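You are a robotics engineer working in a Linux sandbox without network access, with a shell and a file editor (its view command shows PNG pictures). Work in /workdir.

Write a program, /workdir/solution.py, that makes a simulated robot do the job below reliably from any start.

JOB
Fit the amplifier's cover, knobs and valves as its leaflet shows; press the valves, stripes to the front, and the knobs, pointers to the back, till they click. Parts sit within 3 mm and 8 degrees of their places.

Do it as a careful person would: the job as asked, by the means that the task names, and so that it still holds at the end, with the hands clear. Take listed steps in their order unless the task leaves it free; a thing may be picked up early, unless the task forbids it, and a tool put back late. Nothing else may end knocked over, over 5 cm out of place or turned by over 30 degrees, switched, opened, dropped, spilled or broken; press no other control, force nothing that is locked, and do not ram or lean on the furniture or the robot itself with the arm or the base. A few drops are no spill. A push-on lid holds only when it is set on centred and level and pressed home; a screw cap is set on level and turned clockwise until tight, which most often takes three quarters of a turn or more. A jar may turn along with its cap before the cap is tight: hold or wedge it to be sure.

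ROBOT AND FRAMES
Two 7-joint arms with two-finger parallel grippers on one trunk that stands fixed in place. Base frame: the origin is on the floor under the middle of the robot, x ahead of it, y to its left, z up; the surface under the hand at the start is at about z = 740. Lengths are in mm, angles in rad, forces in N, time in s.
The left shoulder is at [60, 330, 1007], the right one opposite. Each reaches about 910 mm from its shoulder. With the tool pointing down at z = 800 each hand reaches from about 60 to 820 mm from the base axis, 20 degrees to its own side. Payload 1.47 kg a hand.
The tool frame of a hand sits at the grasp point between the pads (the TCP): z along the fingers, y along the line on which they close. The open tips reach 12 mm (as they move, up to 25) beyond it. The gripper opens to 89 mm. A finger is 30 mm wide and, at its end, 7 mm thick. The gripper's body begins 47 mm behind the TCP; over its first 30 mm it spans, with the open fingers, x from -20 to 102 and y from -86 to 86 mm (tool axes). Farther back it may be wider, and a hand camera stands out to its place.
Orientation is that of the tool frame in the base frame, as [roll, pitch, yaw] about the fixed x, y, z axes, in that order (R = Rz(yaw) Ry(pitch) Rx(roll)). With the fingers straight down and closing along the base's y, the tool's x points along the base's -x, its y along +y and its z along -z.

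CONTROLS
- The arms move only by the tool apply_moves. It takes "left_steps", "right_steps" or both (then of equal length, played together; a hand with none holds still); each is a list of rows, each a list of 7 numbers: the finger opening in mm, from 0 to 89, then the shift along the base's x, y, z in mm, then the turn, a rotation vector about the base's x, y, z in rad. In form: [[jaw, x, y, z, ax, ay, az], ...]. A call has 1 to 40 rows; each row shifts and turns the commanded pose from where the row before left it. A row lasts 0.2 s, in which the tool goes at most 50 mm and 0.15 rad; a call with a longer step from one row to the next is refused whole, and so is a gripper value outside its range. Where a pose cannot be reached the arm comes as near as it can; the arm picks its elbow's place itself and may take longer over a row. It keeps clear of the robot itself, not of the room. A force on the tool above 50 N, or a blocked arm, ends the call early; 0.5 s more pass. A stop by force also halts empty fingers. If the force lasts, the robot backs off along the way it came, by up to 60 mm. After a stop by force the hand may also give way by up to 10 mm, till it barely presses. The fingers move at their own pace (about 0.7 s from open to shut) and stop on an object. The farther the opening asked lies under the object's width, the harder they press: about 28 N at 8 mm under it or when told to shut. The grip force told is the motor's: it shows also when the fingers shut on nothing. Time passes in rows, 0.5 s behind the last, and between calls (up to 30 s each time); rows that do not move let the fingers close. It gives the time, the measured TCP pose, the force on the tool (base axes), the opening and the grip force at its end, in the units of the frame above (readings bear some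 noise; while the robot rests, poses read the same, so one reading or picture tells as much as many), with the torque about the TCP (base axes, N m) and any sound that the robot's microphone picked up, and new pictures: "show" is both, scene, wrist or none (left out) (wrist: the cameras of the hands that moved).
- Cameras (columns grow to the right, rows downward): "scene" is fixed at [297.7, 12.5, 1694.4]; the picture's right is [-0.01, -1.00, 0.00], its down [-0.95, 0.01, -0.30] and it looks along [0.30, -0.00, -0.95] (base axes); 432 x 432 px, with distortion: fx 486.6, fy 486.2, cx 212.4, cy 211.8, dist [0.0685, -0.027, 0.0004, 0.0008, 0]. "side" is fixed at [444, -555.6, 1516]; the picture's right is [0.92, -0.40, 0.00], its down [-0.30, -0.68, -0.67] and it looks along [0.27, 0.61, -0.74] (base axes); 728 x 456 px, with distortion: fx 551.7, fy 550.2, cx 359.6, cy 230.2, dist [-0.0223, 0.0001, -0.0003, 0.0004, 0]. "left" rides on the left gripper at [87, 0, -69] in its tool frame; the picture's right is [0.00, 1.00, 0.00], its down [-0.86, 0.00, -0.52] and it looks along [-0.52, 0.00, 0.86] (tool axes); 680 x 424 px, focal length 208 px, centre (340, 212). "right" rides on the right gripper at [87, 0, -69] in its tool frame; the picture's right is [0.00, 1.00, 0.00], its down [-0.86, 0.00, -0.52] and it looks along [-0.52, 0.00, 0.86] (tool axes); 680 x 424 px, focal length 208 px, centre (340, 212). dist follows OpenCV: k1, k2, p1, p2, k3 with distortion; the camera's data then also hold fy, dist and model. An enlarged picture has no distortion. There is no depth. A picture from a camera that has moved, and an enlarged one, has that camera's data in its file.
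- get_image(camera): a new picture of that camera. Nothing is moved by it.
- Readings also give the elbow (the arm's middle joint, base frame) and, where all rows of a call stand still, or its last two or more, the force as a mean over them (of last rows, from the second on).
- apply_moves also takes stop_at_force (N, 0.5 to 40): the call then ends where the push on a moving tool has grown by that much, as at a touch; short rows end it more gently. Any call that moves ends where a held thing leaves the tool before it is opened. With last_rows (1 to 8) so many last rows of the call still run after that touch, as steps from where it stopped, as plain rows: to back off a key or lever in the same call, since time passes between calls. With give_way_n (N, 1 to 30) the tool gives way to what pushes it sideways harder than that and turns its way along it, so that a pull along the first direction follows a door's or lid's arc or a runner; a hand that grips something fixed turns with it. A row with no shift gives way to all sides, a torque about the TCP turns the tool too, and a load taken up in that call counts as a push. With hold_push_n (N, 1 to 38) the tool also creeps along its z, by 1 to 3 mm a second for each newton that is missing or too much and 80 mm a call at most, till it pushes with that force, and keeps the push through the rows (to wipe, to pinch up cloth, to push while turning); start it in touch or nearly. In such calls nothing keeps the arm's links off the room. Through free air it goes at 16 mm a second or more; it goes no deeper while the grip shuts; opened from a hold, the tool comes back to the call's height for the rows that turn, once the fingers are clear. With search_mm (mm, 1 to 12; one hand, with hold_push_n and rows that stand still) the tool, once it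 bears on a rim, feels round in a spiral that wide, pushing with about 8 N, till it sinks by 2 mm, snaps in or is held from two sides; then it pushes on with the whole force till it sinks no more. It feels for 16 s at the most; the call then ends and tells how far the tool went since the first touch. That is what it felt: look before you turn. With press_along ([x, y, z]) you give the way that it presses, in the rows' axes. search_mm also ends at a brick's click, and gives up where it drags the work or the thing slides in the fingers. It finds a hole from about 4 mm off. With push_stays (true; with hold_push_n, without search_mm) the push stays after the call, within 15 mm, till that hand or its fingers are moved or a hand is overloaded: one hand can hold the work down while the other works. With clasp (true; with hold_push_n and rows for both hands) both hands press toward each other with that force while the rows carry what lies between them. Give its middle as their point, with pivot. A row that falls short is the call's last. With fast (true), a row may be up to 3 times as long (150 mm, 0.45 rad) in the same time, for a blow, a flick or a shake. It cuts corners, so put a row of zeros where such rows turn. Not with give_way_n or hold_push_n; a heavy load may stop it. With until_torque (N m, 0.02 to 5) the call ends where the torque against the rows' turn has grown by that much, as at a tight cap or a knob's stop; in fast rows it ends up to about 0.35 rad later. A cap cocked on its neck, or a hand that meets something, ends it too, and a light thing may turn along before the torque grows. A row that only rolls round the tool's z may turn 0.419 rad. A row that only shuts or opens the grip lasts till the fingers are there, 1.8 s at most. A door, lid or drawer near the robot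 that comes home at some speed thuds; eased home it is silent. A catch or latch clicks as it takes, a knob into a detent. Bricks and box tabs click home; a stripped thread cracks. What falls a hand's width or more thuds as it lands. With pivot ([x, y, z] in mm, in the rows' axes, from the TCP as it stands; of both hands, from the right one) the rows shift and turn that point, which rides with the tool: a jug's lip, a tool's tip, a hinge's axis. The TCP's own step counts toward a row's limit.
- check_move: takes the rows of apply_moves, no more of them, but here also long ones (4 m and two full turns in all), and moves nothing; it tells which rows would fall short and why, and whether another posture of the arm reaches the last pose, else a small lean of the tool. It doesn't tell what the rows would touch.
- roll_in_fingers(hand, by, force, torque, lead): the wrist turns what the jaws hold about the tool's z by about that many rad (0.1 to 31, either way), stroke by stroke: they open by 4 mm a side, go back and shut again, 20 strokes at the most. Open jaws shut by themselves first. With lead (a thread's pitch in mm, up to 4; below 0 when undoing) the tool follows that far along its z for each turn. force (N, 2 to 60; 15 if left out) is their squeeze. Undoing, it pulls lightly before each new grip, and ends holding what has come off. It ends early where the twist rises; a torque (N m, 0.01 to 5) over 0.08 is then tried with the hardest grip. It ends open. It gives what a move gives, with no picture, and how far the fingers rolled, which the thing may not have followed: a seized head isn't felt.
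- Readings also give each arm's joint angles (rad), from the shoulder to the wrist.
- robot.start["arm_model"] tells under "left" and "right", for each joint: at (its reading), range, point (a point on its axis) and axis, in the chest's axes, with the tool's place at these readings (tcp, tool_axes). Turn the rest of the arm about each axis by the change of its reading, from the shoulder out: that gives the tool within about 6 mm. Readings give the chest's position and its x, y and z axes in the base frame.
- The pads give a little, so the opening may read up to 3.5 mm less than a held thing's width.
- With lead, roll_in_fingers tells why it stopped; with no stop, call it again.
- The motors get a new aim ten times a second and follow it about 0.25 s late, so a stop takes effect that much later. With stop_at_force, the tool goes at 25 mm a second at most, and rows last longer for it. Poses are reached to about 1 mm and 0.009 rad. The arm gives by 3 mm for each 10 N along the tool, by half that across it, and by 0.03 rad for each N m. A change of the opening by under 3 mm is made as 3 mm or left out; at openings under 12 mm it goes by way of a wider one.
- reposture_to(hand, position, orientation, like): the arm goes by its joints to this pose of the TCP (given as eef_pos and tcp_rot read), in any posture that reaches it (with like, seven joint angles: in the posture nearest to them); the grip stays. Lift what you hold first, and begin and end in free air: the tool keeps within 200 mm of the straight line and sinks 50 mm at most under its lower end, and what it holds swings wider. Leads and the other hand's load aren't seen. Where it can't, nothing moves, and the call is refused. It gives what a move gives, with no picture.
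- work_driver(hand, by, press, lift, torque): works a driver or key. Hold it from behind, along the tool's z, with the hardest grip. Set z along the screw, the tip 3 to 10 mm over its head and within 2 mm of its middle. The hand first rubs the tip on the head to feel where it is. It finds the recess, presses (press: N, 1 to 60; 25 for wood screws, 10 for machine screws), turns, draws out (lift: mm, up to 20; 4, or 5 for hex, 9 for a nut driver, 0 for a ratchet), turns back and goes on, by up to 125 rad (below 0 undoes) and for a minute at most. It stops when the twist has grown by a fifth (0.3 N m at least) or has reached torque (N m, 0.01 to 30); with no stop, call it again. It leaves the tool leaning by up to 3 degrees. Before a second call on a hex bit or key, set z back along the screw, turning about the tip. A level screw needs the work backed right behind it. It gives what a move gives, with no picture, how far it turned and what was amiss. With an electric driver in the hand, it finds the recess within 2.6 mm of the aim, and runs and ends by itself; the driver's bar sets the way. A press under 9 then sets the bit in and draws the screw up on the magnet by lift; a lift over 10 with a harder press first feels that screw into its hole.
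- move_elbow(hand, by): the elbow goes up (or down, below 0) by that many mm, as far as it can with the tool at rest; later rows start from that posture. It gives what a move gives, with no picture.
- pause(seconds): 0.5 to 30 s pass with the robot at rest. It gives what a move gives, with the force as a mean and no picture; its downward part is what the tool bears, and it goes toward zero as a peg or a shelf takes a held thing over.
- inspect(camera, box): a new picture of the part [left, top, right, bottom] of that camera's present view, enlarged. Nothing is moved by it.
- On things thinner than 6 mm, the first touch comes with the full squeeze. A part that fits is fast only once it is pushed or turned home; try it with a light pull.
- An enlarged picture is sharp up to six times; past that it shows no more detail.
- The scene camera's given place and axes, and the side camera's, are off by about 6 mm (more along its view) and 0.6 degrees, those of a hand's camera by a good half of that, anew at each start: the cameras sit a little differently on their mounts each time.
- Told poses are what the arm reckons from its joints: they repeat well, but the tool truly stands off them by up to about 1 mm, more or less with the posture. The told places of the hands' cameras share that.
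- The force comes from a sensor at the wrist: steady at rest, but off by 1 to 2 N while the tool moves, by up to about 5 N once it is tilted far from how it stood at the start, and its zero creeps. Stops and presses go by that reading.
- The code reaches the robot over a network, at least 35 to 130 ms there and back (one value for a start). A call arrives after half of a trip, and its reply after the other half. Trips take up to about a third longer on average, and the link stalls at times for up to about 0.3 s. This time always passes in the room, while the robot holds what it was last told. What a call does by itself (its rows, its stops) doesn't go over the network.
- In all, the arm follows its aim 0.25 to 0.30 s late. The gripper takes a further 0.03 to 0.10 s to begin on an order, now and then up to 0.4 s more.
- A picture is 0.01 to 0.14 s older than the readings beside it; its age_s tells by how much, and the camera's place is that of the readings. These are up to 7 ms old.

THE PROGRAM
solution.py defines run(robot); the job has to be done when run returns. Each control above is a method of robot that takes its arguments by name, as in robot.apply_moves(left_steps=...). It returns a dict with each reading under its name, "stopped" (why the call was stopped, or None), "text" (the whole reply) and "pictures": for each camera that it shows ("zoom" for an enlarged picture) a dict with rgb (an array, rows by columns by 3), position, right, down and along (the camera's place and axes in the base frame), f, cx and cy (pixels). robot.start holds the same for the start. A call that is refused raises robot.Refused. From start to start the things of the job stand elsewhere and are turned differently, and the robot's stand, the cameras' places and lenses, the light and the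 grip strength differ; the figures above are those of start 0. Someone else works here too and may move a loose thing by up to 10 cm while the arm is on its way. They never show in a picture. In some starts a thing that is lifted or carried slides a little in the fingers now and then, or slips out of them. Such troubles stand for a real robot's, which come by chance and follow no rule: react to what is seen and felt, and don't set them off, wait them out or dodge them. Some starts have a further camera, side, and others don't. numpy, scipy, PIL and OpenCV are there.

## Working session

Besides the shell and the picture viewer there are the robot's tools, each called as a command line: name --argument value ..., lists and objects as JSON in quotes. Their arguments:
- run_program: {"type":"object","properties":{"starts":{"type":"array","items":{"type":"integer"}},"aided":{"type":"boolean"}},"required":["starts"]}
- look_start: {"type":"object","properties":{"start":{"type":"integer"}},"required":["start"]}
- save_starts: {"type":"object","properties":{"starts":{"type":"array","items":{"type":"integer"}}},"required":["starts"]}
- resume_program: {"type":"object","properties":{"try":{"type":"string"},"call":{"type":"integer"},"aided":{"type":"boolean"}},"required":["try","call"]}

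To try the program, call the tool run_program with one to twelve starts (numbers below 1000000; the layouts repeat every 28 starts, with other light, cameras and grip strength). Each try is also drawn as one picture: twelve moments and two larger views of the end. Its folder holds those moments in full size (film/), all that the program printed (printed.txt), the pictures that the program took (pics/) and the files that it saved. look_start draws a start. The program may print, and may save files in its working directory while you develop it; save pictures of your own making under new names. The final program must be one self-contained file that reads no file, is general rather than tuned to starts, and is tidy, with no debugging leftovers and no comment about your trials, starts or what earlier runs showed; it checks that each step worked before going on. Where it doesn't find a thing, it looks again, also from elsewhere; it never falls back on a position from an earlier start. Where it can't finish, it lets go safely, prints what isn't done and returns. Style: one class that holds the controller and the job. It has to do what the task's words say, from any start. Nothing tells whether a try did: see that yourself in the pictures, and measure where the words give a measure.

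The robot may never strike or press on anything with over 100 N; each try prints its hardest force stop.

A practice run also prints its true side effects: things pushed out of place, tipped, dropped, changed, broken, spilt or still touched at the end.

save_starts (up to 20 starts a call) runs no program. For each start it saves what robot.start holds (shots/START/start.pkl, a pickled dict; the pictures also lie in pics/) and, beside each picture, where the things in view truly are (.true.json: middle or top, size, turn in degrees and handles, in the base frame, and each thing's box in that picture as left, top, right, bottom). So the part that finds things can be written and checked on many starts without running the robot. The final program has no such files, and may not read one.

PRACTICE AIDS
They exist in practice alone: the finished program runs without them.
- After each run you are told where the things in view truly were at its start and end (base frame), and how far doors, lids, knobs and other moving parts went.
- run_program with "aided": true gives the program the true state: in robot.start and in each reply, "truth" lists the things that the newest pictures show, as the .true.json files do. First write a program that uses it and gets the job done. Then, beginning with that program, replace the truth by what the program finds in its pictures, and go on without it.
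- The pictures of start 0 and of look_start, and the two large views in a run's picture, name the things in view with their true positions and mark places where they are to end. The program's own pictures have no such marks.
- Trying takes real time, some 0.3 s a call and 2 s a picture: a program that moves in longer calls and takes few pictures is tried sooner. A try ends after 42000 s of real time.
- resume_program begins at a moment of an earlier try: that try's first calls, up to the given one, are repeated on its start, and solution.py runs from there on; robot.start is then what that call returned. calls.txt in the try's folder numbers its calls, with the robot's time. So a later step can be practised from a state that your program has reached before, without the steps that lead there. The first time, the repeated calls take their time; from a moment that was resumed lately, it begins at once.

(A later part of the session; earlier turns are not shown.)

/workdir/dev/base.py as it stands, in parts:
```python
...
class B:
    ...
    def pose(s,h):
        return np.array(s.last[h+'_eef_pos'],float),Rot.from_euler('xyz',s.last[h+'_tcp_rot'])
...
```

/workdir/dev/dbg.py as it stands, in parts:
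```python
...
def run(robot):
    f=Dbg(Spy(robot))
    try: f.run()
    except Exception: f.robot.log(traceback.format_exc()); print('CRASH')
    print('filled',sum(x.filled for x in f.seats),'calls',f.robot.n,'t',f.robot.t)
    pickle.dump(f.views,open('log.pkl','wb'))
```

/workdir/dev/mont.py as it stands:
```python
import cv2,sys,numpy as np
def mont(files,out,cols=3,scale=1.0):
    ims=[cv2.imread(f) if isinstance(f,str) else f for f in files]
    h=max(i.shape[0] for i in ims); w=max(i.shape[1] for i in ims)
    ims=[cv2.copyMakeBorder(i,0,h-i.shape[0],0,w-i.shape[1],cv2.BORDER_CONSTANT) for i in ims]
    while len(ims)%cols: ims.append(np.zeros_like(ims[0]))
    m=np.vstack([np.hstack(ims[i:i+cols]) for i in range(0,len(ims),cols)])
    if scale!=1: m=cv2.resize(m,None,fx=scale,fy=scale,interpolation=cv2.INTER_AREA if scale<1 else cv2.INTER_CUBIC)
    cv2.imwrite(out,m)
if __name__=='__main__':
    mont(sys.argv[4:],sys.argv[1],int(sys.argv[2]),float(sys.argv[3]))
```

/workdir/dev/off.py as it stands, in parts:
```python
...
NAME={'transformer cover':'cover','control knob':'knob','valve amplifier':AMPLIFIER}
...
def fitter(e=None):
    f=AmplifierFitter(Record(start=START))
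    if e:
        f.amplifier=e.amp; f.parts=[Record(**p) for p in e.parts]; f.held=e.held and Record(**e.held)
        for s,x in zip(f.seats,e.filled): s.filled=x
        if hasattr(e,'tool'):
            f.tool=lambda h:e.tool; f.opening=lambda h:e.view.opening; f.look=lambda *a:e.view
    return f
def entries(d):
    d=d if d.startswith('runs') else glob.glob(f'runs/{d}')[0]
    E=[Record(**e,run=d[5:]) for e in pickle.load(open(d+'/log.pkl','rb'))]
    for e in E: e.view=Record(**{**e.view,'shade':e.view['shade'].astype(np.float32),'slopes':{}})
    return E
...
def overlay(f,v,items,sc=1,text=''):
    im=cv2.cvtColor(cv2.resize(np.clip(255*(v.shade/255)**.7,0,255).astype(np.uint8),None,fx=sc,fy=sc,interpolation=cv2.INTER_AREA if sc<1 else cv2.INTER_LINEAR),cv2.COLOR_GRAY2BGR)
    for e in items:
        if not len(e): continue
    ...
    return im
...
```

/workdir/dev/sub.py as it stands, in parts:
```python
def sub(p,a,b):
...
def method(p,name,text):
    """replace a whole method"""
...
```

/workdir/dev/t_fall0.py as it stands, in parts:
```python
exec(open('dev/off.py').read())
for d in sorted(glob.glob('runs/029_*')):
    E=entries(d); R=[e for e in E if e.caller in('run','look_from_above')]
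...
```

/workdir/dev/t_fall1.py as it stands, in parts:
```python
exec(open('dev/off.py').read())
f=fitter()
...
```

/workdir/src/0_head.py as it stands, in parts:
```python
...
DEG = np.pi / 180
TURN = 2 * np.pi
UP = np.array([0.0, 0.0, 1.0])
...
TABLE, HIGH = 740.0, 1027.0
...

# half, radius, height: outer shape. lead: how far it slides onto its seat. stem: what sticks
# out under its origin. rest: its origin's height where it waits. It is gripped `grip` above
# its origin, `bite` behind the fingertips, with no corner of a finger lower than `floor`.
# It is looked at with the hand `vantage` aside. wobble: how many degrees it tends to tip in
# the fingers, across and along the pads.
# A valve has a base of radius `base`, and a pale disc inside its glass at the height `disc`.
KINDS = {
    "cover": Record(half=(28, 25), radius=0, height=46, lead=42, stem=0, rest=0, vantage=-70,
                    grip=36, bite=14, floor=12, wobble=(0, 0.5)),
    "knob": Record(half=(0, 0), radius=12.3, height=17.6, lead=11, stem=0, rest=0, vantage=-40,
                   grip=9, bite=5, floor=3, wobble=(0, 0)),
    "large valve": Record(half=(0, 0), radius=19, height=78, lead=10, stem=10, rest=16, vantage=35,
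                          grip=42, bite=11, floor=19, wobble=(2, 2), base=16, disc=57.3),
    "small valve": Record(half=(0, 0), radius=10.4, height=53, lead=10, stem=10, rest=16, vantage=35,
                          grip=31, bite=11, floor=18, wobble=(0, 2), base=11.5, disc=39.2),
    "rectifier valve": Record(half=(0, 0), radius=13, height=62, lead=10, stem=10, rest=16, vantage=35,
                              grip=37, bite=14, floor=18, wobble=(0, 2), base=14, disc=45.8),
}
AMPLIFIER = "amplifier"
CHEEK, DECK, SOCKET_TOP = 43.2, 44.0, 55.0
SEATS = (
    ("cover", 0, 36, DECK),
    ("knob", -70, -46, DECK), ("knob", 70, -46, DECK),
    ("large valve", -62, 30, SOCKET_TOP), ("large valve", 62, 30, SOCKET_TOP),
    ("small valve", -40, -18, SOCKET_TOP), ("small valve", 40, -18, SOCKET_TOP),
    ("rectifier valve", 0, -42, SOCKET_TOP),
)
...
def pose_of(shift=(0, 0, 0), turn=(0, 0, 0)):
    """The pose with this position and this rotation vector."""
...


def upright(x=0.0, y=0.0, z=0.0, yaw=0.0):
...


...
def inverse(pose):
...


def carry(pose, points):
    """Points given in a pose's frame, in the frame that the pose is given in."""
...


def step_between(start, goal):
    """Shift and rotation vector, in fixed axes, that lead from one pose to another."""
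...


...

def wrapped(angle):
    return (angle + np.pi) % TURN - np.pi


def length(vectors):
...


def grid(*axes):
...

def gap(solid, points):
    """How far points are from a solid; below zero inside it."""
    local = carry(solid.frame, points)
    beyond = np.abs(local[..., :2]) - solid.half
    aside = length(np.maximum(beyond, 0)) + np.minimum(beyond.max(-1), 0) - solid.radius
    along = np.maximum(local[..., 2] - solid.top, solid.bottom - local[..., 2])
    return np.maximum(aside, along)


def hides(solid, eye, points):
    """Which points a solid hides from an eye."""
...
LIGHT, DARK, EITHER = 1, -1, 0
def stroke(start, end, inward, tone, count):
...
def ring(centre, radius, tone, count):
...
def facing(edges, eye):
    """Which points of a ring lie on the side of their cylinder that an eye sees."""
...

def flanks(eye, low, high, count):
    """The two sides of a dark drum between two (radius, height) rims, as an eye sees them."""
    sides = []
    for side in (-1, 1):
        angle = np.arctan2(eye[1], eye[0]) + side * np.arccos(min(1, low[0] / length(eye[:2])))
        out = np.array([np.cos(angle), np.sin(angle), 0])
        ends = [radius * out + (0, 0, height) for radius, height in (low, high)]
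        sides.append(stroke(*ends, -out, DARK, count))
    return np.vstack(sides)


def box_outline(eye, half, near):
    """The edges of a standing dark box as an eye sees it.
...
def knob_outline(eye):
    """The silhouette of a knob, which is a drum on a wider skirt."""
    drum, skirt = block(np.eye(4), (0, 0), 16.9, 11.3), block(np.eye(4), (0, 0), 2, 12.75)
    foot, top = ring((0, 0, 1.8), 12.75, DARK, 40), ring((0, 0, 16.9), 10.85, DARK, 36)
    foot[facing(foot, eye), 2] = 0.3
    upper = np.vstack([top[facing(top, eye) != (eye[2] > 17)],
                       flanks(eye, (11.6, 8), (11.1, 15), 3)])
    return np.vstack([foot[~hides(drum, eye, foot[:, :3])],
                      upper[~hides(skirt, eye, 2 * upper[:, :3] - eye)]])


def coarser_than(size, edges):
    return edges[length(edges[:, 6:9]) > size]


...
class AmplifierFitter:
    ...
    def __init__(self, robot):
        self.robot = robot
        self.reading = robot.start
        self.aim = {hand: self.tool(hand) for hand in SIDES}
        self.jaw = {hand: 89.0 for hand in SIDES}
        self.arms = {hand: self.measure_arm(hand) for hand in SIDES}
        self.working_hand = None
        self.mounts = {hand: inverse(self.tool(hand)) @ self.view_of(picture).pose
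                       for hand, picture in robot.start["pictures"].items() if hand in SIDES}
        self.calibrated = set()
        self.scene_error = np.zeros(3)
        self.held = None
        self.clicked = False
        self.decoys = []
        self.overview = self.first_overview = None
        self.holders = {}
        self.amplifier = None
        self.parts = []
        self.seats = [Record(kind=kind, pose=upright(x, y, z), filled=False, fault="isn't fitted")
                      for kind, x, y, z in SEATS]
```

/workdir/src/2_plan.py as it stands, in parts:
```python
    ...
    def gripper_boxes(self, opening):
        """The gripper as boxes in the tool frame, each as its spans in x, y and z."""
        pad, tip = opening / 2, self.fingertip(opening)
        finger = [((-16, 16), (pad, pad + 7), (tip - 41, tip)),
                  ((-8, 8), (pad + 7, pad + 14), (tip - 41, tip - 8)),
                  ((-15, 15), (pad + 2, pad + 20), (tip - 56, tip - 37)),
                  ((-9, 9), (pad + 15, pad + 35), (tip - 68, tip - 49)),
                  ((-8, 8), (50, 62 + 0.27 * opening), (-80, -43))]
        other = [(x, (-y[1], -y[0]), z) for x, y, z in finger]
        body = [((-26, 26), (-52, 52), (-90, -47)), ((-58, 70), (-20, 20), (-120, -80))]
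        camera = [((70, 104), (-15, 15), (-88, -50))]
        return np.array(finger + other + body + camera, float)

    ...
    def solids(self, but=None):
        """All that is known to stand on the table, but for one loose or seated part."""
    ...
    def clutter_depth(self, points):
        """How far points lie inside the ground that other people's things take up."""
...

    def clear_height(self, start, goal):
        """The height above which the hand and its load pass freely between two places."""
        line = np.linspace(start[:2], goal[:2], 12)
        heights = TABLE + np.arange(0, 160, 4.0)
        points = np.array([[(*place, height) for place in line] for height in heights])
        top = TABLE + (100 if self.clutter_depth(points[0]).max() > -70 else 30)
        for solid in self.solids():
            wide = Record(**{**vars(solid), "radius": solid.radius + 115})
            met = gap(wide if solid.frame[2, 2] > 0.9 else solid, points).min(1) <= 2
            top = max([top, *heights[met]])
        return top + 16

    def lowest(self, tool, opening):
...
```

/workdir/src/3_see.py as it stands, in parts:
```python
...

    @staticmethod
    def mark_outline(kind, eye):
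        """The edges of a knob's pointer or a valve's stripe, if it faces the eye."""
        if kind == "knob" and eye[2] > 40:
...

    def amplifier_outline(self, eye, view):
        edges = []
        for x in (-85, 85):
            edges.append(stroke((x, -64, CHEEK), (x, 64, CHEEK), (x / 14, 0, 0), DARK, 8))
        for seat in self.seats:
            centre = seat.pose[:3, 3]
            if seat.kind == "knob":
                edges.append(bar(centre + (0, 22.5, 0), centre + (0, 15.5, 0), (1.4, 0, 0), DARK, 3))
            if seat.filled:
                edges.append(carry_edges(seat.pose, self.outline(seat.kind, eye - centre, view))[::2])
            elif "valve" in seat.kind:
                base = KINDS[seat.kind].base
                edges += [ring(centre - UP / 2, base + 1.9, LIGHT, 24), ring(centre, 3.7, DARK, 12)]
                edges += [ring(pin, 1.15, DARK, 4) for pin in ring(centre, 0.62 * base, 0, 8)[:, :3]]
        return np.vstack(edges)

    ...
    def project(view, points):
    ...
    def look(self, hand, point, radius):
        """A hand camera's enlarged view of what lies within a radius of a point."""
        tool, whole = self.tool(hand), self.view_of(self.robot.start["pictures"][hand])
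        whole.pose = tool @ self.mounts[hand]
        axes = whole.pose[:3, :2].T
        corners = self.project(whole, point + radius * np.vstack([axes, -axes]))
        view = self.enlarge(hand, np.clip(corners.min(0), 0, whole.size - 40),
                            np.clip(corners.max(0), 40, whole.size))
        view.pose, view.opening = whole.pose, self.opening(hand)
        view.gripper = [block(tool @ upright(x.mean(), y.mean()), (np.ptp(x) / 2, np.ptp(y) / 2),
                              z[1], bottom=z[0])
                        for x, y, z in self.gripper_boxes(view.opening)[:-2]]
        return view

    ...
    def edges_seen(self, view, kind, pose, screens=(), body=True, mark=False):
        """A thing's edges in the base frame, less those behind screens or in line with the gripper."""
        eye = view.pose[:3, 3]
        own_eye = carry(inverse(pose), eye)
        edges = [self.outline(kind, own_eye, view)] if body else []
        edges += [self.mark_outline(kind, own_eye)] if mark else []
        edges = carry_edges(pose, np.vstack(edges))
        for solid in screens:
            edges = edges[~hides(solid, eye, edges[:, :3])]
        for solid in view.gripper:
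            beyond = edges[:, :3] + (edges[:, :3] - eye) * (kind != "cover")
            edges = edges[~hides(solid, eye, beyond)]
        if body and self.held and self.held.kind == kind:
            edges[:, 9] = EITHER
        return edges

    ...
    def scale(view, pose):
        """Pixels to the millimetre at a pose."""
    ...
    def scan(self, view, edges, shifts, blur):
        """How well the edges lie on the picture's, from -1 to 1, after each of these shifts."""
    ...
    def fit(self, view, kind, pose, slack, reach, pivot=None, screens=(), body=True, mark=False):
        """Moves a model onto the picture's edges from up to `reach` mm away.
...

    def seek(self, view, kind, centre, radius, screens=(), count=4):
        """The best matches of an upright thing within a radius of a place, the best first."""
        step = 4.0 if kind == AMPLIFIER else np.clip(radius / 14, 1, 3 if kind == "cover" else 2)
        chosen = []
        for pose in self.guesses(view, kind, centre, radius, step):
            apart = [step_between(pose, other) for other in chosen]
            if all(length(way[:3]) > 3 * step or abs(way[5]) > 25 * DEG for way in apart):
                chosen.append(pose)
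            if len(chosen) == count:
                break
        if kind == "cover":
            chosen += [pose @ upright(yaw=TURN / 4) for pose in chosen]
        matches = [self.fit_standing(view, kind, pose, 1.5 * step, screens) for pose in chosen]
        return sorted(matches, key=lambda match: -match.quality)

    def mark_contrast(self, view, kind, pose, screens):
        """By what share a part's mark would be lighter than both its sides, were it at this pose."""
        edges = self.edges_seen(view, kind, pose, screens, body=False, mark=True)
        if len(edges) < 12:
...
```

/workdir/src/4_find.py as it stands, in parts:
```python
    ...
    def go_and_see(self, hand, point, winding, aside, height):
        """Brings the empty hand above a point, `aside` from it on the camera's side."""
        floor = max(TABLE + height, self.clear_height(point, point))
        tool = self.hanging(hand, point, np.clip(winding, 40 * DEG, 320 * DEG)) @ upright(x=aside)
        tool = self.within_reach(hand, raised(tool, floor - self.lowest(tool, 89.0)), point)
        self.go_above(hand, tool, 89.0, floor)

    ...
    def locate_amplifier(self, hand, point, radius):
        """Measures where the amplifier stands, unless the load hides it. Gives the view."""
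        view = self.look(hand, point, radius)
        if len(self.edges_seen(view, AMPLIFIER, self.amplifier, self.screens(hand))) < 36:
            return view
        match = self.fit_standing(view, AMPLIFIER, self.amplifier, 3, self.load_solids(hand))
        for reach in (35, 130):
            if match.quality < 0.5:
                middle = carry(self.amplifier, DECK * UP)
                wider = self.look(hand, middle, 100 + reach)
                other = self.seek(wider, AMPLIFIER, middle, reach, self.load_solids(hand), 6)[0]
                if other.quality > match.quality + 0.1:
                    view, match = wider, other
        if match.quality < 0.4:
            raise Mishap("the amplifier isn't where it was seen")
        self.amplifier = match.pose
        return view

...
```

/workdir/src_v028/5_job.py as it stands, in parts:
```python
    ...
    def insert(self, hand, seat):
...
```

View /workdir/view/b.png

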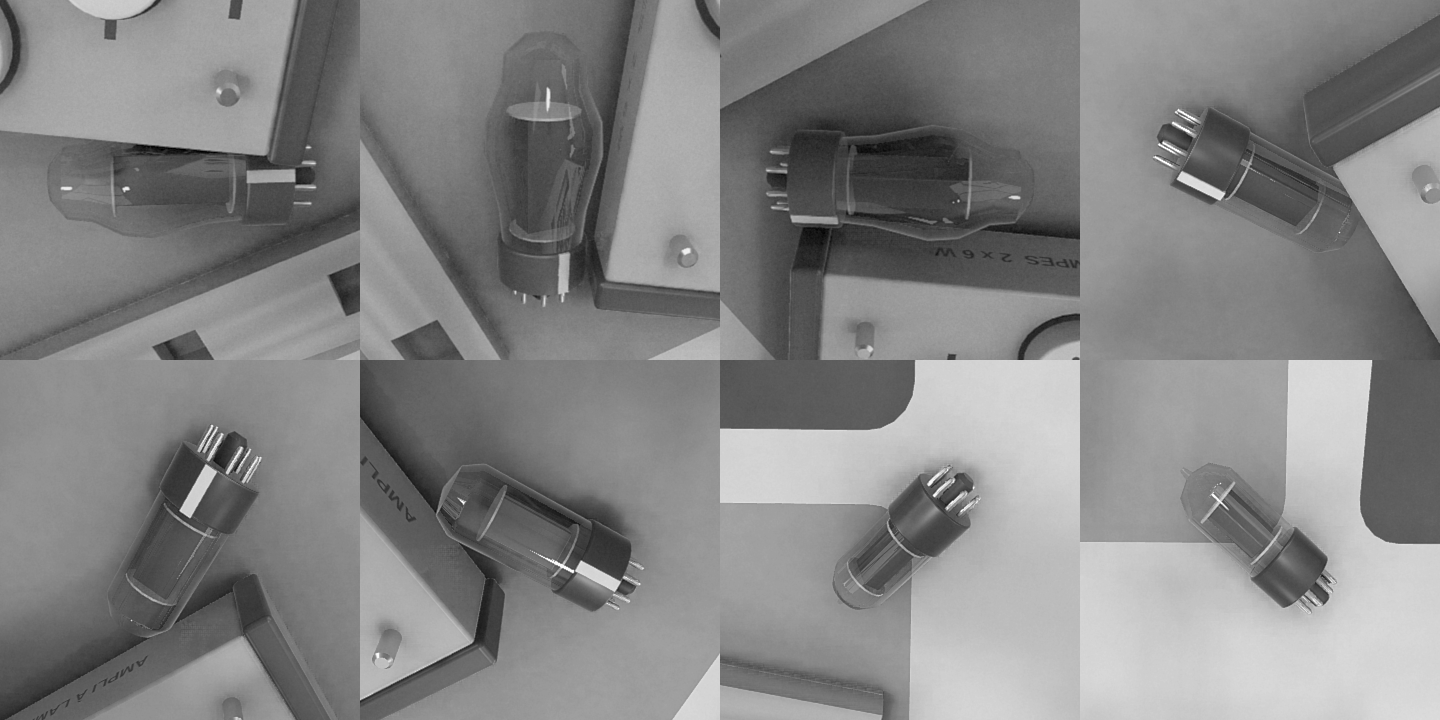

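```bash
cd /workdir && rm -rf src_v029 && cp -r src src_v029 && cat > /tmp/p1.py <<'EOF'
import sys; sys.path.insert(0,'dev')
from sub import *
s=open('src/0_head.py').read()
a=s.index('# half, radius, height'); b=s.index('AMPLIFIER = "amplifier"')
s=s[:a]+'''# half, radius, height: outer shape. lead: how far it slides onto its seat. stem: what sticks
# out under its origin. It is gripped `grip` above its origin, `bite` behind the fingertips,
# with no corner of a finger lower than `floor`. It is looked at with the hand `vantage` aside.
# wobble: how many degrees it tends to tip in the fingers, across and along the pads.
# rests: how it waits, then how it can lie after a fall, each as its tilt and its roll in
# degrees and its origin's height.
# A valve has a base of radius `base`, and a pale disc inside its glass at the height `disc`.
KINDS = {
    "cover": Record(
        half=(28, 25), radius=0, height=46, lead=42, stem=0, grip=36, bite=14, floor=12,
        vantage=-70, wobble=(0, 0.5), rests=((0, 0, 0), (90, 0, 28), (90, 90, 25), (180, 0, 46))),
    "knob": Record(
        half=(0, 0), radius=12.3, height=17.6, lead=11, stem=0, grip=9, bite=5, floor=3,
        vantage=-40, wobble=(0, 0), rests=((0, 0, 0), (98, 0, 13), (180, 0, 17))),
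    "large valve": Record(
        half=(0, 0), radius=19, height=78, lead=10, stem=10, grip=42, bite=11, floor=19,
        vantage=35, wobble=(2, 2), rests=((0, 0, 16), (0, 0, 10), (86, 0, 16)), base=16, disc=57.3),
    "small valve": Record(
        half=(0, 0), radius=10.4, height=53, lead=10, stem=10, grip=31, bite=11, floor=18,
        vantage=35, wobble=(0, 2), rests=((0, 0, 16), (0, 0, 10), (92, 0, 12)), base=11.5,
        disc=39.2),
    "rectifier valve": Record(
        half=(0, 0), radius=13, height=62, lead=10, stem=10, grip=37, bite=14, floor=18,
        vantage=35, wobble=(0, 2), rests=((0, 0, 16), (0, 0, 10), (91, 0, 14)), base=14, disc=45.8),
}
'''+s[b:]
open('src/0_head.py','w').write(s)
sub('0','''def wrapped(angle):''','''def tilt_of(pose):
    return np.arccos(np.clip(pose[2, 2], -1, 1))


def fallen(pose):
    return tilt_of(pose) > 60 * DEG


def lying(pose):
    return abs(pose[2, 2]) < 0.5


def middle_of(kind, pose):
    return carry(pose, (SOCKET_TOP if kind == AMPLIFIER else KINDS[kind].height / 2) * UP)


def wrapped(angle):''')
sub('0','''def gap(solid, points):''','''def corners_of(solid, margin=0.0):
    x, y = solid.half + solid.radius + margin
    return carry(inverse(solid.frame), grid((-x, x), (-y, y), (solid.bottom, solid.top)))


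def gap(solid, points):''')
sub('0','''    foot[facing(foot, eye), 2] = 0.3
''','''    foot[facing(foot, eye) == (eye[2] > 0), 2] = 0.3
    bore = ring((0, 0, 0), 3.1, DARK, 12 * (eye[2] < -length(eye) / 3))
''')
sub('0','''    return np.vstack([foot[~hides(drum, eye, foot[:, :3])],
''','''    return np.vstack([bore, foot[~hides(drum, eye, foot[:, :3])],
''')
sub('0','''        self.decoys = []
''','''        self.decoys = []
        self.dropped = {}
''')
method('2','clear_height','''
    def clear_height(self, start, goal):
        """The height above which the hand and its load pass freely between two places."""
        line = np.linspace(start, goal, 12)
        top = TABLE + (100 if self.clutter_depth(line).max() > -70 else 30)
        for solid in self.solids():
            heights = corners_of(solid)[:, 2]
            line[:, 2] = heights.mean()
            if gap(solid, line).min() < 117:
                top = max(top, heights.max())
        return top + 17
''')
sub('2','''        body = [((-26, 26), (-52, 52), (-90, -47)), ((-58, 70), (-20, 20), (-120, -80))]
        camera = [((70, 104), (-15, 15), (-88, -50))]
        return np.array(finger + other + body + camera, float)''','''        body = [((-26, 26), (-52, 52), (-90, -47)), ((-58, 70), (-20, 20), (-120, -80))]
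        camera, wrist = ((70, 104), (-15, 15), (-88, -50)), ((-42, 42), (-42, 42), (-220, -120))
        return np.array([*finger, *other, *body, camera, wrist], float)''')
sub('3','self.gripper_boxes(view.opening)[:-2]]','self.gripper_boxes(view.opening)[:-3]]')
method('3','outline','''
    def outline(self, kind, eye, on_side=False):
        """A thing's edges in its own frame, as an eye at a place in that frame sees them."""
        if kind == AMPLIFIER:
            return self.amplifier_outline(eye)
        shape = KINDS[kind]
        if kind == "cover":
            in_hand = self.held is not None and self.held.kind == kind
            return box_outline(eye, np.array([*shape.half, shape.height / 2]), in_hand or on_side)
        if kind == "knob":
            return knob_outline(eye)
        foot = ring((0, 0, 0.2), shape.base - 0.4, DARK, 48)
        disc = ring((0, 0, shape.disc), 0.714 * shape.base, EITHER, 32)
        disc[disc[:, :2] @ eye[:2] > 0.5 * shape.base * length(eye[:2]), 9] = LIGHT
        return np.vstack([foot[facing(foot, eye) == (eye[2] > 0)], disc,
                          flanks(eye, (shape.base - 0.3, 1), (shape.base - 0.1, 15), 5)])
''')
sub('3','def amplifier_outline(self, eye, view):','def amplifier_outline(self, eye):')
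sub('3','self.outline(seat.kind, eye - centre, view)','self.outline(seat.kind, eye - centre)')
sub('3','self.outline(kind, own_eye, view)','self.outline(kind, own_eye, lying(pose))')
method('3','fit_standing','''
    def fit_resting(self, view, kind, pose, reach, screens=()):
        """Like fit, for a thing that keeps the height and the tilt of the given pose."""
        eye, middle = view.pose[:3, 3], middle_of(kind, pose)
        depth = length(eye - pose[:3, 3]) / 180 if kind == AMPLIFIER else 1
        turns = (0, 0, 8) if kind in (AMPLIFIER, "cover") or lying(pose) else (0.4, 0.4, 0)
        match = self.fit(view, kind, pose, (8, 8, depth, *turns), reach, upright(*middle), screens)
        ray = middle_of(kind, match.pose) - eye
        moved = upright(*eye + ray * (middle - eye)[2] / ray[2], step_between(pose, match.pose)[5])
        return Record(pose=moved @ upright(*-middle) @ pose, quality=match.quality)

    def rests(self, kind):
        """The poses that a thing may rest in, with its middle above the base's origin."""
        if kind == AMPLIFIER:
            return [upright(z=TABLE)]
        poses = [pose_of((0, 0, TABLE + height), (0, tilt * DEG, 0)) @ upright(yaw=roll * DEG)
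                 for tilt, roll, height in KINDS[kind].rests[:None if kind in self.dropped else 1]]
        return [upright(*-middle_of(kind, pose)[:2]) @ pose for pose in poses]
''')
method('3','guesses','''
    def guesses(self, view, kind, rest, centre, radius, step):
        """Shifts and turns that bring a rest onto a picture near a place, the most likely first."""
        round_one = (TURN, 12) if lying(rest) else (DEG, 1)
        period, size = {AMPLIFIER: (TURN, 55), "cover": (np.pi, 22)}.get(kind, round_one)
        distance = length(view.pose[:3, 3] - (*centre[:2], rest[2, 3]))
        tiles = int(np.ceil(radius / (distance * step / 25)))
        half = radius / tiles
        shifts = grid(*[np.arange(-half, half, step) + step / 2] * 2, [0])
        guesses = []
        for tile in grid(*[np.linspace(half - radius, radius - half, tiles)] * 2):
            for yaw in np.arange(0, period, step / size):
                guess = upright(*centre[:2] + tile, 0, yaw)
                edges = coarser_than(1.5 * step, self.edges_seen(view, kind, guess @ rest))
                scores = self.scan(view, edges[::len(edges) // 50 + 1], shifts,
                                   0.45 * step * self.scale(view, guess @ rest))
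                for _ in range(1 if period > DEG else 5):
                    best = shifts[scores.argmax()]
                    guesses.append((scores.max(), upright(*best) @ guess))
                    scores[length(shifts - best) < 3 * step] = -1
        return [guess for _, guess in sorted(guesses, key=lambda guess: -guess[0])]
''')
method('3','seek','''
    def seek(self, view, kind, centre, radius, screens=(), count=4):
        """The best matches of a thing that rests within a radius of a place, the best first."""
        step = 4.0 if kind == AMPLIFIER else np.clip(radius / 14, 1, 3 if kind == "cover" else 2)
        poses = []
        for rest in self.rests(kind):
            chosen = []
            for guess in self.guesses(view, kind, rest, centre, radius, step):
                apart = [step_between(guess, other) for other in chosen]
                if all(length(way[:3]) > 3 * step or abs(way[5]) > 25 * DEG for way in apart):
                    chosen.append(guess)
                if len(chosen) == count:
                    break
            poses += [guess @ upright(yaw=yaw) @ rest
                      for yaw in (0, TURN / 4)[:1 + (kind == "cover")] for guess in chosen]
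        matches = [self.fit_resting(view, kind, pose, 1.5 * step, screens) for pose in poses]
        return sorted(matches, key=lambda match: -match.quality)
''')
for p in ('src/4_find.py',):
    s=open(p).read(); open(p,'w').write(s.replace('fit_standing','fit_resting'))
EOF
python3 /tmp/p1.py && sed -i 's/fit_standing/fit_resting/g' dev/t_*.py && cat > dev/t_fall2.py <<'EOF'
exec(open('dev/off.py').read())
ims=[]
for d in sorted(glob.glob('runs/029_*')):
  for e in entries(d):
    if e.caller!='run' or not hasattr(e,'hand'): continue
    t=min(e.truth,key=lambda t:length(e.point-t['centre'])); k=NAME.get(t['name'],t['name'])
    if sys.argv[1] not in k or not(80<t['tilt']<100 or t['tilt']>175): continue
    f=fitter(e); f.parts=[]; f.dropped[k]=1; t0=time.time()
    M=f.seek(e.view,k,e.point+(5,-4,0),18,f.solids(),5); m=M[0]
    key=lambda m:(round(tilt_of(m.pose)/DEG),round(m.pose[2,3]-TABLE))
    by={}
    for x in M: by.setdefault(key(x),round(x.quality,2))
    other=max([x.quality for x in M if key(x)==key(m) and abs(x.pose[:3,2]@m.pose[:3,2] if k=='cover' else max(0,x.pose[:3,2]@m.pose[:3,2]))<.9],default=0)
    c=carry(m.pose,UP*(KINDS[k].height-KINDS[k].stem)/2)
    print(e.run[4:],e.n,k[:5],t['tilt'],c-t['centre'],f'dir {np.degrees(np.arctan2(m.pose[1,2],m.pose[0,2])):.0f} other {other:.2f}',' '.join(f'{a[0]}/{a[1]}:{b}' for a,b in by.items()),f'{time.time()-t0:.0f}s')
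    im=overlay(f,e.view,[f.edges_seen(e.view,k,m.pose,f.solids())],1); u=f.project(e.view,e.point).astype(int); R=int(sys.argv[2])
    ims.append(cv2.resize(im[max(0,u[1]-R):u[1]+R,max(0,u[0]-R):u[0]+R],(300,300)))
mont(ims[:18],'view/b.png',6)
EOF
python3 dev/t_fall2.py cover 150; python3 dev/t_fall2.py knob 70; python3 dev/t_fall2.py valve 150
```

```text
start113 178 cover 90 [0.27 1.1  0.  ] dir 47 other 0.50 90/25:0.88 0/0:0.66 180/46:0.64 90/28:0.57 3s
start113 181 cover 90 [ 0.33  1.25 -0.  ] dir -133 other 0.45 90/25:0.83 90/28:0.67 180/46:0.63 0/0:0.58 3s
start113 184 cover 90 [0.37 0.96 0.  ] dir 47 other 0.42 90/25:0.99 0/0:0.7 180/46:0.63 90/28:0.6 3s
start117 182 cover 90 [-0.46 -0.47  0.  ] dir 91 other 0.57 90/28:0.89 0/0:0.58 180/46:0.53 90/25:0.51 3s
start117 185 cover 90 [ 0.54 -0.88  0.  ] dir 91 other 0.64 90/28:0.95 90/25:0.67 180/46:0.64 0/0:0.62 3s
start117 188 cover 90 [0.55 0.94 0.  ] dir -89 other 0.63 90/28:0.89 0/0:0.64 180/46:0.63 90/25:0.58 3s
start106 220 knob 98 [-0.69  0.52 -0.22] dir 145 other 0.40 98/13:0.8 180/17:0.35 0/0:0.29 1s
start106 223 knob 98 [-0.66 -0.15 -0.22] dir 145 other 0.49 98/13:0.81 0/0:0.39 180/17:0.34 1s
start106 226 knob 98 [-0.38 -0.03 -0.22] dir 144 other 0.43 98/13:0.8 0/0:0.37 180/17:0.32 1s
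start112 199 knob 180 [ 0.45 -0.68  0.2 ] dir 0 other 0.00 180/17:0.74 0/0:0.52 98/13:0.39 1s
start112 202 knob 180 [ 0.43 -0.52  0.2 ] dir 0 other 0.00 180/17:0.53 0/0:0.37 98/13:0.29 1s
start112 205 knob 180 [ 0.86 -1.09  0.2 ] dir 0 other 0.00 180/17:0.54 98/13:0.34 0/0:0.32 1s
start112 208 knob 180 [-0.14  0.21  0.2 ] dir 0 other 0.00 180/17:0.96 0/0:0.56 98/13:0.44 1s
start112 211 knob 180 [-0.1  -0.47  0.2 ] dir 0 other 0.00 180/17:0.9 0/0:0.56 98/13:0.31 1s
start112 214 knob 180 [ 0.75 -0.74  0.2 ] dir 0 other 0.00 180/17:0.87 0/0:0.51 98/13:0.37 1s
start113 230 knob 180 [-0.06  0.27  0.2 ] dir 0 other 0.00 180/17:0.94 0/0:0.51 98/13:0.42 1s
start113 233 knob 180 [0.17 0.25 0.2 ] dir 0 other 0.00 180/17:0.81 0/0:0.48 98/13:0.39 1s
start113 236 knob 180 [0.46 0.07 0.2 ] dir 0 other 0.00 180/17:0.77 98/13:0.44 0/0:0.33 1s
start117 222 knob 180 [6.43 9.9  3.78] dir -90 other 0.00 98/13:0.34 0/0:0.3 180/17:0.28 1s
start117 225 knob 180 [0.51 7.6  3.78] dir -75 other 0.26 98/13:0.29 180/17:0.28 0/0:0.15 1s
start117 228 knob 180 [-1.    3.79  0.2 ] dir 0 other 0.00 180/17:0.4 98/13:0.34 0/0:0.3 1s
start106 211 small 92 [10.94 -1.06  0.25] dir -142 other 0.37 92/12:0.41 0/16:0.41 0/10:0.31 1s
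start106 214 small 92 [-9.61 11.78  0.25] dir -49 other 0.29 92/12:0.46 0/16:0.42 0/10:0.32 1s
start106 217 small 92 [-14.68 -10.34   0.25] dir 44 other 0.28 92/12:0.43 0/10:0.4 0/16:0.36 1s
start112 181 small 92 [ -4.98 -24.59   0.25] dir 84 other 0.27 92/12:0.37 0/16:0.31 0/10:0.27 1s
start112 184 small 92 [ 1.81 12.96  0.25] dir -39 other 0.28 92/12:0.49 0/10:0.42 0/16:0.33 1s
start112 187 small 92 [ 1.03 -1.72  0.25] dir 52 other 0.30 92/12:0.63 0/16:0.34 0/10:0.27 1s
start112 190 small 92 [18.83  9.86  0.25] dir 172 other 0.35 92/12:0.36 0/16:0.3 0/10:0.28 1s
start112 193 small 92 [17.66  1.67  0.25] dir 173 other 0.38 92/12:0.48 0/16:0.47 0/10:0.42 1s
start112 196 small 92 [0.99 9.4  0.25] dir -175 other 0.00 92/12:0.49 0/10:0.34 0/16:0.31 1s
start113 191 large 86 [ 2.31 -7.18  0.37] dir 147 other 0.43 86/16:0.69 0/16:0.25 0/10:0.25 1s
start113 194 large 86 [-1.16  0.09  0.37] dir -31 other 0.38 86/16:0.67 0/16:0.42 0/10:0.42 1s
start113 197 large 86 [0.85 2.15 0.37] dir -34 other 0.48 86/16:0.58 0/10:0.32 0/16:0.27 1s
start113 203 recti 91 [ 4.72 -5.44 -0.45] dir -3 other 0.43 91/14:0.46 0/16:0.26 0/10:0.25 1s
start113 206 recti 91 [-7.11 -6.75 -0.45] dir 77 other 0.00 91/14:0.47 0/16:0.34 0/10:0.29 1s
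start113 209 recti 91 [ 0.8   0.47 -0.45] dir 171 other 0.37 91/14:0.78 0/16:0.29 0/10:0.25 1s
start113 212 small 92 [-3.66 -3.33  0.25] dir -147 other 0.24 92/12:0.32 0/16:0.3 0/10:0.29 1s
start113 215 small 92 [-0.03  0.4   0.25] dir 48 other 0.34 92/12:0.82 0/16:0.31 0/10:0.28 1s
start113 218 small 92 [0.59 0.69 0.25] dir 48 other 0.31 92/12:0.74 0/16:0.28 0/10:0.25 1s
start113 221 small 92 [ 2.51 -5.34  0.25] dir -62 other 0.35 92/12:0.35 0/16:0.31 0/10:0.27 1s
start113 224 small 92 [-0.24 -3.72  0.25] dir -43 other 0.37 92/12:0.51 0/10:0.27 0/16:0.21 1s
start113 227 small 92 [  2.47 -10.37   0.25] dir 44 other 0.33 92/12:0.34 0/10:0.31 0/16:0.28 1s
start117 204 small 92 [ -3.87 -12.86  26.5 ] dir 0 other 0.00 0/16:0.27 0/10:0.27 92/12:0.26 1s
start117 207 small 92 [-3.12 -0.38  0.25] dir 70 other 0.31 92/12:0.37 0/10:0.3 0/16:0.29 1s
start117 210 small 92 [-0.78 -0.36  0.25] dir 73 other 0.31 92/12:0.74 0/10:0.24 0/16:0.22 1s
start117 213 small 92 [ 13.62 -14.09  26.5 ] dir 0 other 0.00 0/16:0.51 92/12:0.5 0/10:0.44 1s
start117 216 small 92 [-3.31  3.46  0.25] dir 136 other 0.35 92/12:0.4 0/10:0.38 0/16:0.31 1s
start117 219 small 92 [-14.99 -19.93   0.25] dir 46 other 0.37 92/12:0.48 0/10:0.43 0/16:0.37 1s
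```

```bash
cd /workdir && cat > /tmp/p2.py <<'EOF'
import sys; sys.path.insert(0,'dev')
from sub import *
sub('0','''def flanks(eye, low, high, count):''','''def flanks(eye, low, high, count, depth=1.0):''')
sub('0','stroke(*ends, -out, DARK, count)','stroke(*ends, -depth * out, DARK, count)')
sub('0','''def coarser_than(size, edges):''','''def valve_outline(eye, shape, on_side):
    """A valve's dark base, and the pale disc in its glass or, if it lies, the dark plate."""
    foot = ring((0, 0, 0.2), shape.base - 0.4, DARK, 48)
    foot = foot[facing(foot, eye) == (eye[2] > 0)]
    rims = (shape.base - 0.3, 1), (shape.base - 0.1, 15)
    if on_side:
        plate = (0.55 * shape.base, 22), (0.55 * shape.base, shape.disc - 3)
        return np.vstack([foot[::2], flanks(eye, *rims, 12, 10), flanks(eye, *plate, 6, 5)])
    disc = ring((0, 0, shape.disc), 0.714 * shape.base, EITHER, 32)
    disc[disc[:, :2] @ eye[:2] > 0.5 * shape.base * length(eye[:2]), 9] = LIGHT
    return np.vstack([foot, disc, flanks(eye, *rims, 5)])


def coarser_than(size, edges):''')
s=open('src/3_see.py').read()
a=s.index('        foot = ring((0, 0, 0.2)'); b=s.index('\n    @staticmethod\n    def mark_outline')
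open('src/3_see.py','w').write(s[:a]+'        return valve_outline(eye, shape, on_side)\n'+s[b:])
EOF
python3 /tmp/p2.py; python3 dev/t_fall2.py valve 150 | cut -c6-
```

```text
106 211 small 92 [-0.39  0.47  0.25] dir 132 other 0.48 92/12:0.82 0/16:0.41 0/10:0.31 1s
106 214 small 92 [-0.16  1.4   0.25] dir 130 other 0.63 92/12:0.71 0/16:0.42 0/10:0.32 1s
106 217 small 92 [0.42 1.43 0.25] dir 129 other 0.53 92/12:0.69 0/10:0.4 0/16:0.36 1s
112 181 small 92 [1.5  0.04 0.25] dir 52 other 0.48 92/12:0.71 0/16:0.31 0/10:0.27 1s
112 184 small 92 [ 0.4  -0.64  0.25] dir 52 other 0.47 92/12:0.88 0/10:0.42 0/16:0.33 1s
112 187 small 92 [4.32 7.1  0.25] dir 60 other 0.37 92/12:0.54 0/16:0.34 0/10:0.27 1s
112 190 small 92 [ 0.48 -0.46  0.25] dir -172 other 0.58 92/12:0.92 0/16:0.3 0/10:0.28 1s
112 193 small 92 [-2.31 -0.75  0.25] dir -173 other 0.54 92/12:0.63 0/16:0.47 0/10:0.42 1s
112 196 small 92 [ 1.34 -1.05  0.25] dir -172 other 0.65 92/12:0.81 0/10:0.34 0/16:0.31 1s
113 191 large 86 [-9.38  8.34  0.37] dir 153 other 0.14 86/16:0.39 0/16:0.25 0/10:0.25 1s
113 194 large 86 [-0.11  1.28  0.37] dir -28 other 0.19 86/16:0.6 0/16:0.42 0/10:0.42 1s
113 197 large 86 [3.41 4.74 0.37] dir -26 other 0.22 86/16:0.56 0/10:0.32 0/16:0.27 1s
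113 203 recti 91 [-1.23  1.02 -0.45] dir 172 other 0.50 91/14:0.69 0/16:0.26 0/10:0.25 1s
113 206 recti 91 [-2.61 -1.95 -0.45] dir 179 other 0.36 91/14:0.43 0/16:0.34 0/10:0.29 1s
113 209 recti 91 [ 0.83 -0.62 -0.45] dir 174 other 0.51 91/14:0.75 0/16:0.29 0/10:0.25 1s
113 212 small 92 [0.19 0.83 0.25] dir 48 other 0.38 92/12:0.84 0/16:0.3 0/10:0.29 1s
113 215 small 92 [0.28 1.05 0.25] dir 49 other 0.53 92/12:0.85 0/16:0.31 0/10:0.28 1s
113 218 small 92 [0.19 1.33 0.25] dir 51 other 0.45 92/12:0.79 0/16:0.28 0/10:0.25 1s
113 221 small 92 [-0.17  0.47  0.25] dir 134 other 0.65 92/12:0.82 0/16:0.31 0/10:0.27 1s
113 224 small 92 [-0.23  0.88  0.25] dir 134 other 0.73 92/12:0.8 0/10:0.27 0/16:0.21 1s
113 227 small 92 [0.33 1.45 0.25] dir 131 other 0.63 92/12:0.65 0/10:0.31 0/16:0.28 1s
117 204 small 92 [-0.68  1.81  0.25] dir 71 other 0.46 92/12:0.63 0/16:0.27 0/10:0.27 1s
117 207 small 92 [-0.9  -0.2   0.25] dir 71 other 0.39 92/12:0.81 0/10:0.3 0/16:0.29 1s
117 210 small 92 [-1.39  0.45  0.25] dir 76 other 0.55 92/12:0.69 0/10:0.24 0/16:0.22 1s
117 213 small 92 [-1.13 -0.54  0.25] dir -45 other 0.47 92/12:0.88 0/16:0.51 0/10:0.44 1s
117 216 small 92 [0.37 0.27 0.25] dir -48 other 0.50 92/12:0.56 0/10:0.38 0/16:0.31 1s
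117 219 small 92 [-0.52 -0.43  0.25] dir -44 other 0.00 92/12:0.76 0/10:0.43 0/16:0.37 1s
```

View /workdir/view/b.png

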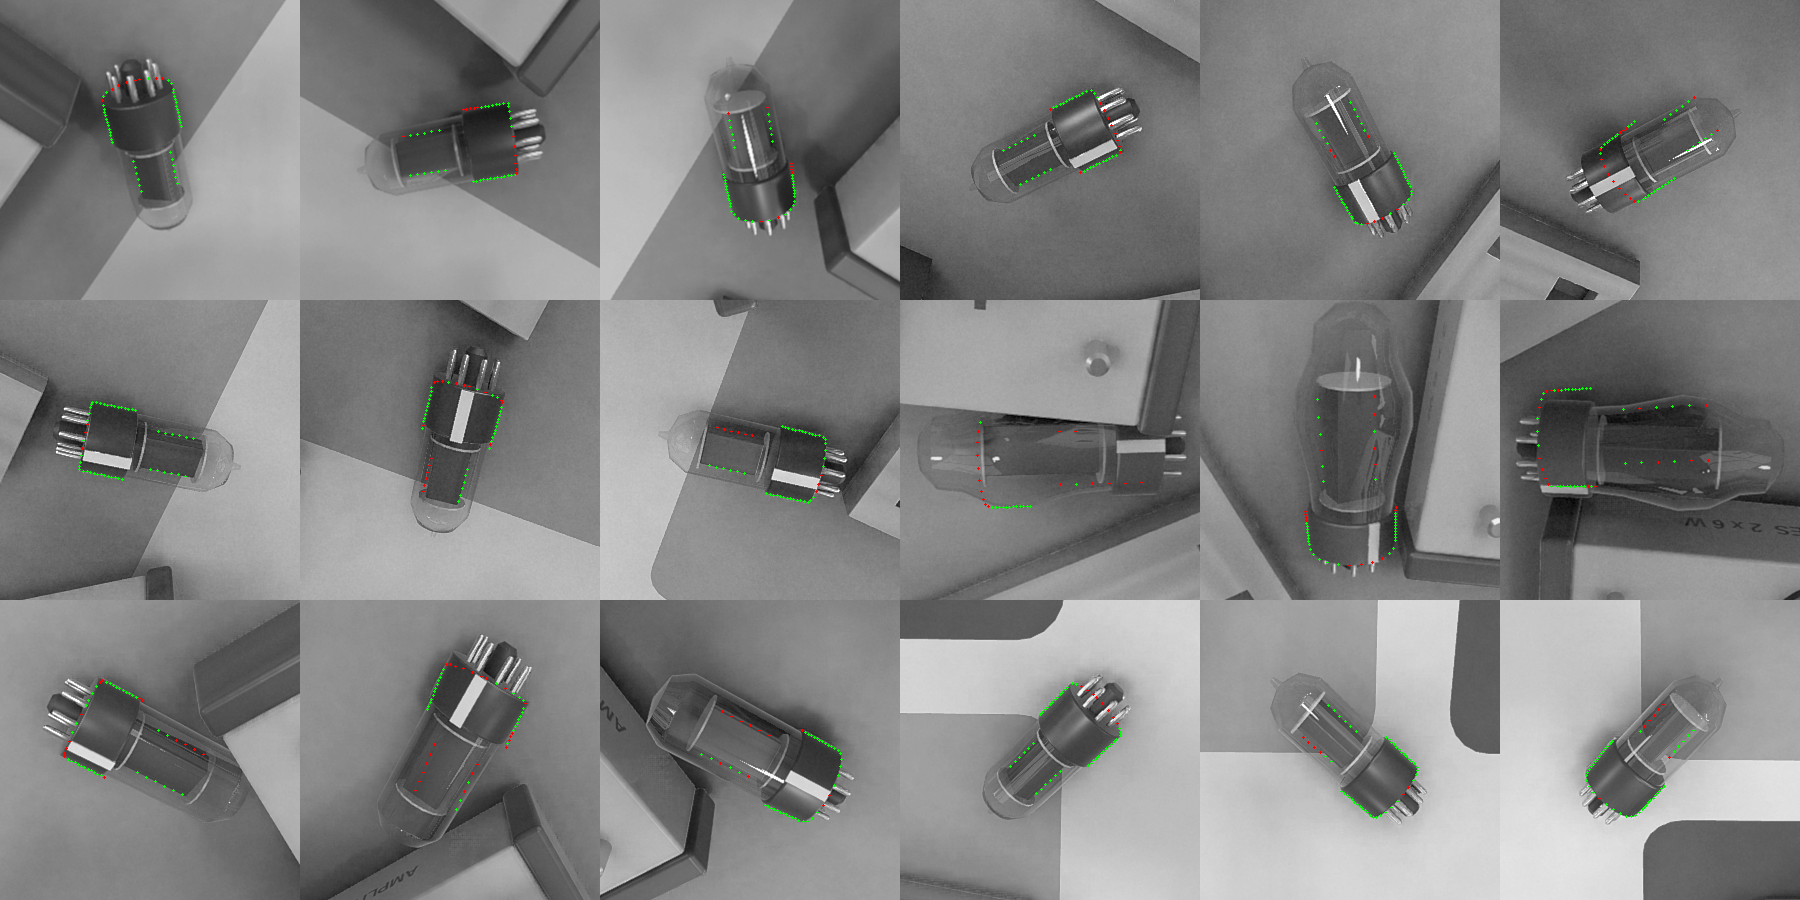

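```bash
cd /workdir && cat > dev/t_fall3.py <<'EOF'
exec(open('dev/off.py').read())
cases=[]
for d in sorted(glob.glob('runs/029_*')):
  for e in entries(d):
    if e.caller!='run' or not hasattr(e,'hand'): continue
    t=min(e.truth,key=lambda t:length(e.point-t['centre'])); k=NAME.get(t['name'],t['name'])
    if 'valve' in k and 80<t['tilt']<100: cases.append((e,t,k))
old=valve_outline
def variant(nd,ng,npl,wp,low):
  def vo(eye,shape,on_side):
    if not on_side: return old(eye,shape,False)
    foot = ring((0, 0, 0.2), shape.base - 0.4, DARK, 48)
    foot = foot[facing(foot, eye) == (eye[2] > 0)]
    rims = (shape.base - 0.3, 1), (shape.base - 0.1, 15)
    plate = (wp * shape.base, 22), (wp * shape.base, shape.disc - 3)
    E=[foot[::2], flanks(eye, *rims, 12, 10), flanks(eye, *plate, npl, 5)]
    if nd: E.append(ring((0, 0, shape.disc), 0.714 * shape.base, EITHER, nd))
    if ng:
        g=flanks(eye,(shape.radius,shape.grip-4),(shape.radius,shape.grip+6),ng); g[:,9]=EITHER; E.append(g)
    if low: E.append(flanks(eye,(3.4,-4),(3.4,-9),low,3.4))
    return np.vstack(E)
  return vo
for args in [(0,0,6,.55,0),(16,0,6,.55,0),(16,6,6,.55,0),(24,8,5,.58,0),(0,8,6,.58,0),(32,0,5,.58,0)]:
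    valve_outline=variant(*args); R=[]
    for e,t,k in cases:
        f=fitter(e); f.parts=[]; f.dropped[k]=1; r=f.rests(k)[2:]; f.rests=lambda k:r
        m=f.seek(e.view,k,e.point+(5,-4,0),18,f.solids(),5)[0]
        R.append((length(carry(m.pose,UP*(KINDS[k].height-KINDS[k].stem)/2)-t['centre']),m.quality))
    R=np.array(R); print(args,np.sort(R[:,0])[[7,14,20,22,23,24,25,26]],np.sort(R[:,1])[[0,2,5,13]])
EOF
python3 dev/t_fall3.py
```

```text
(0, 0, 6, 0.55, 0) [ 0.94  1.43  1.72  2.44  3.29  5.85  8.31 12.56] [0.39 0.54 0.6  0.71]
(16, 0, 6, 0.55, 0) [ 0.97  1.29  1.73  2.    2.26  5.81  9.75 13.78] [0.4  0.44 0.53 0.64]
(16, 6, 6, 0.55, 0) [ 1.01  1.32  1.69  1.8   2.32  4.06  7.99 13.69] [0.41 0.43 0.51 0.68]
(24, 8, 5, 0.58, 0) [0.69 1.16 1.71 1.87 1.93 3.05 4.02 5.92] [0.41 0.53 0.55 0.69]
(0, 8, 6, 0.58, 0) [ 0.82  1.35  1.84  2.52  5.14  8.01  9.15 13.43] [0.39 0.52 0.56 0.69]
(32, 0, 5, 0.58, 0) [0.89 1.25 1.68 1.9  2.08 2.09 3.15 3.94] [0.5  0.54 0.56 0.65]
```

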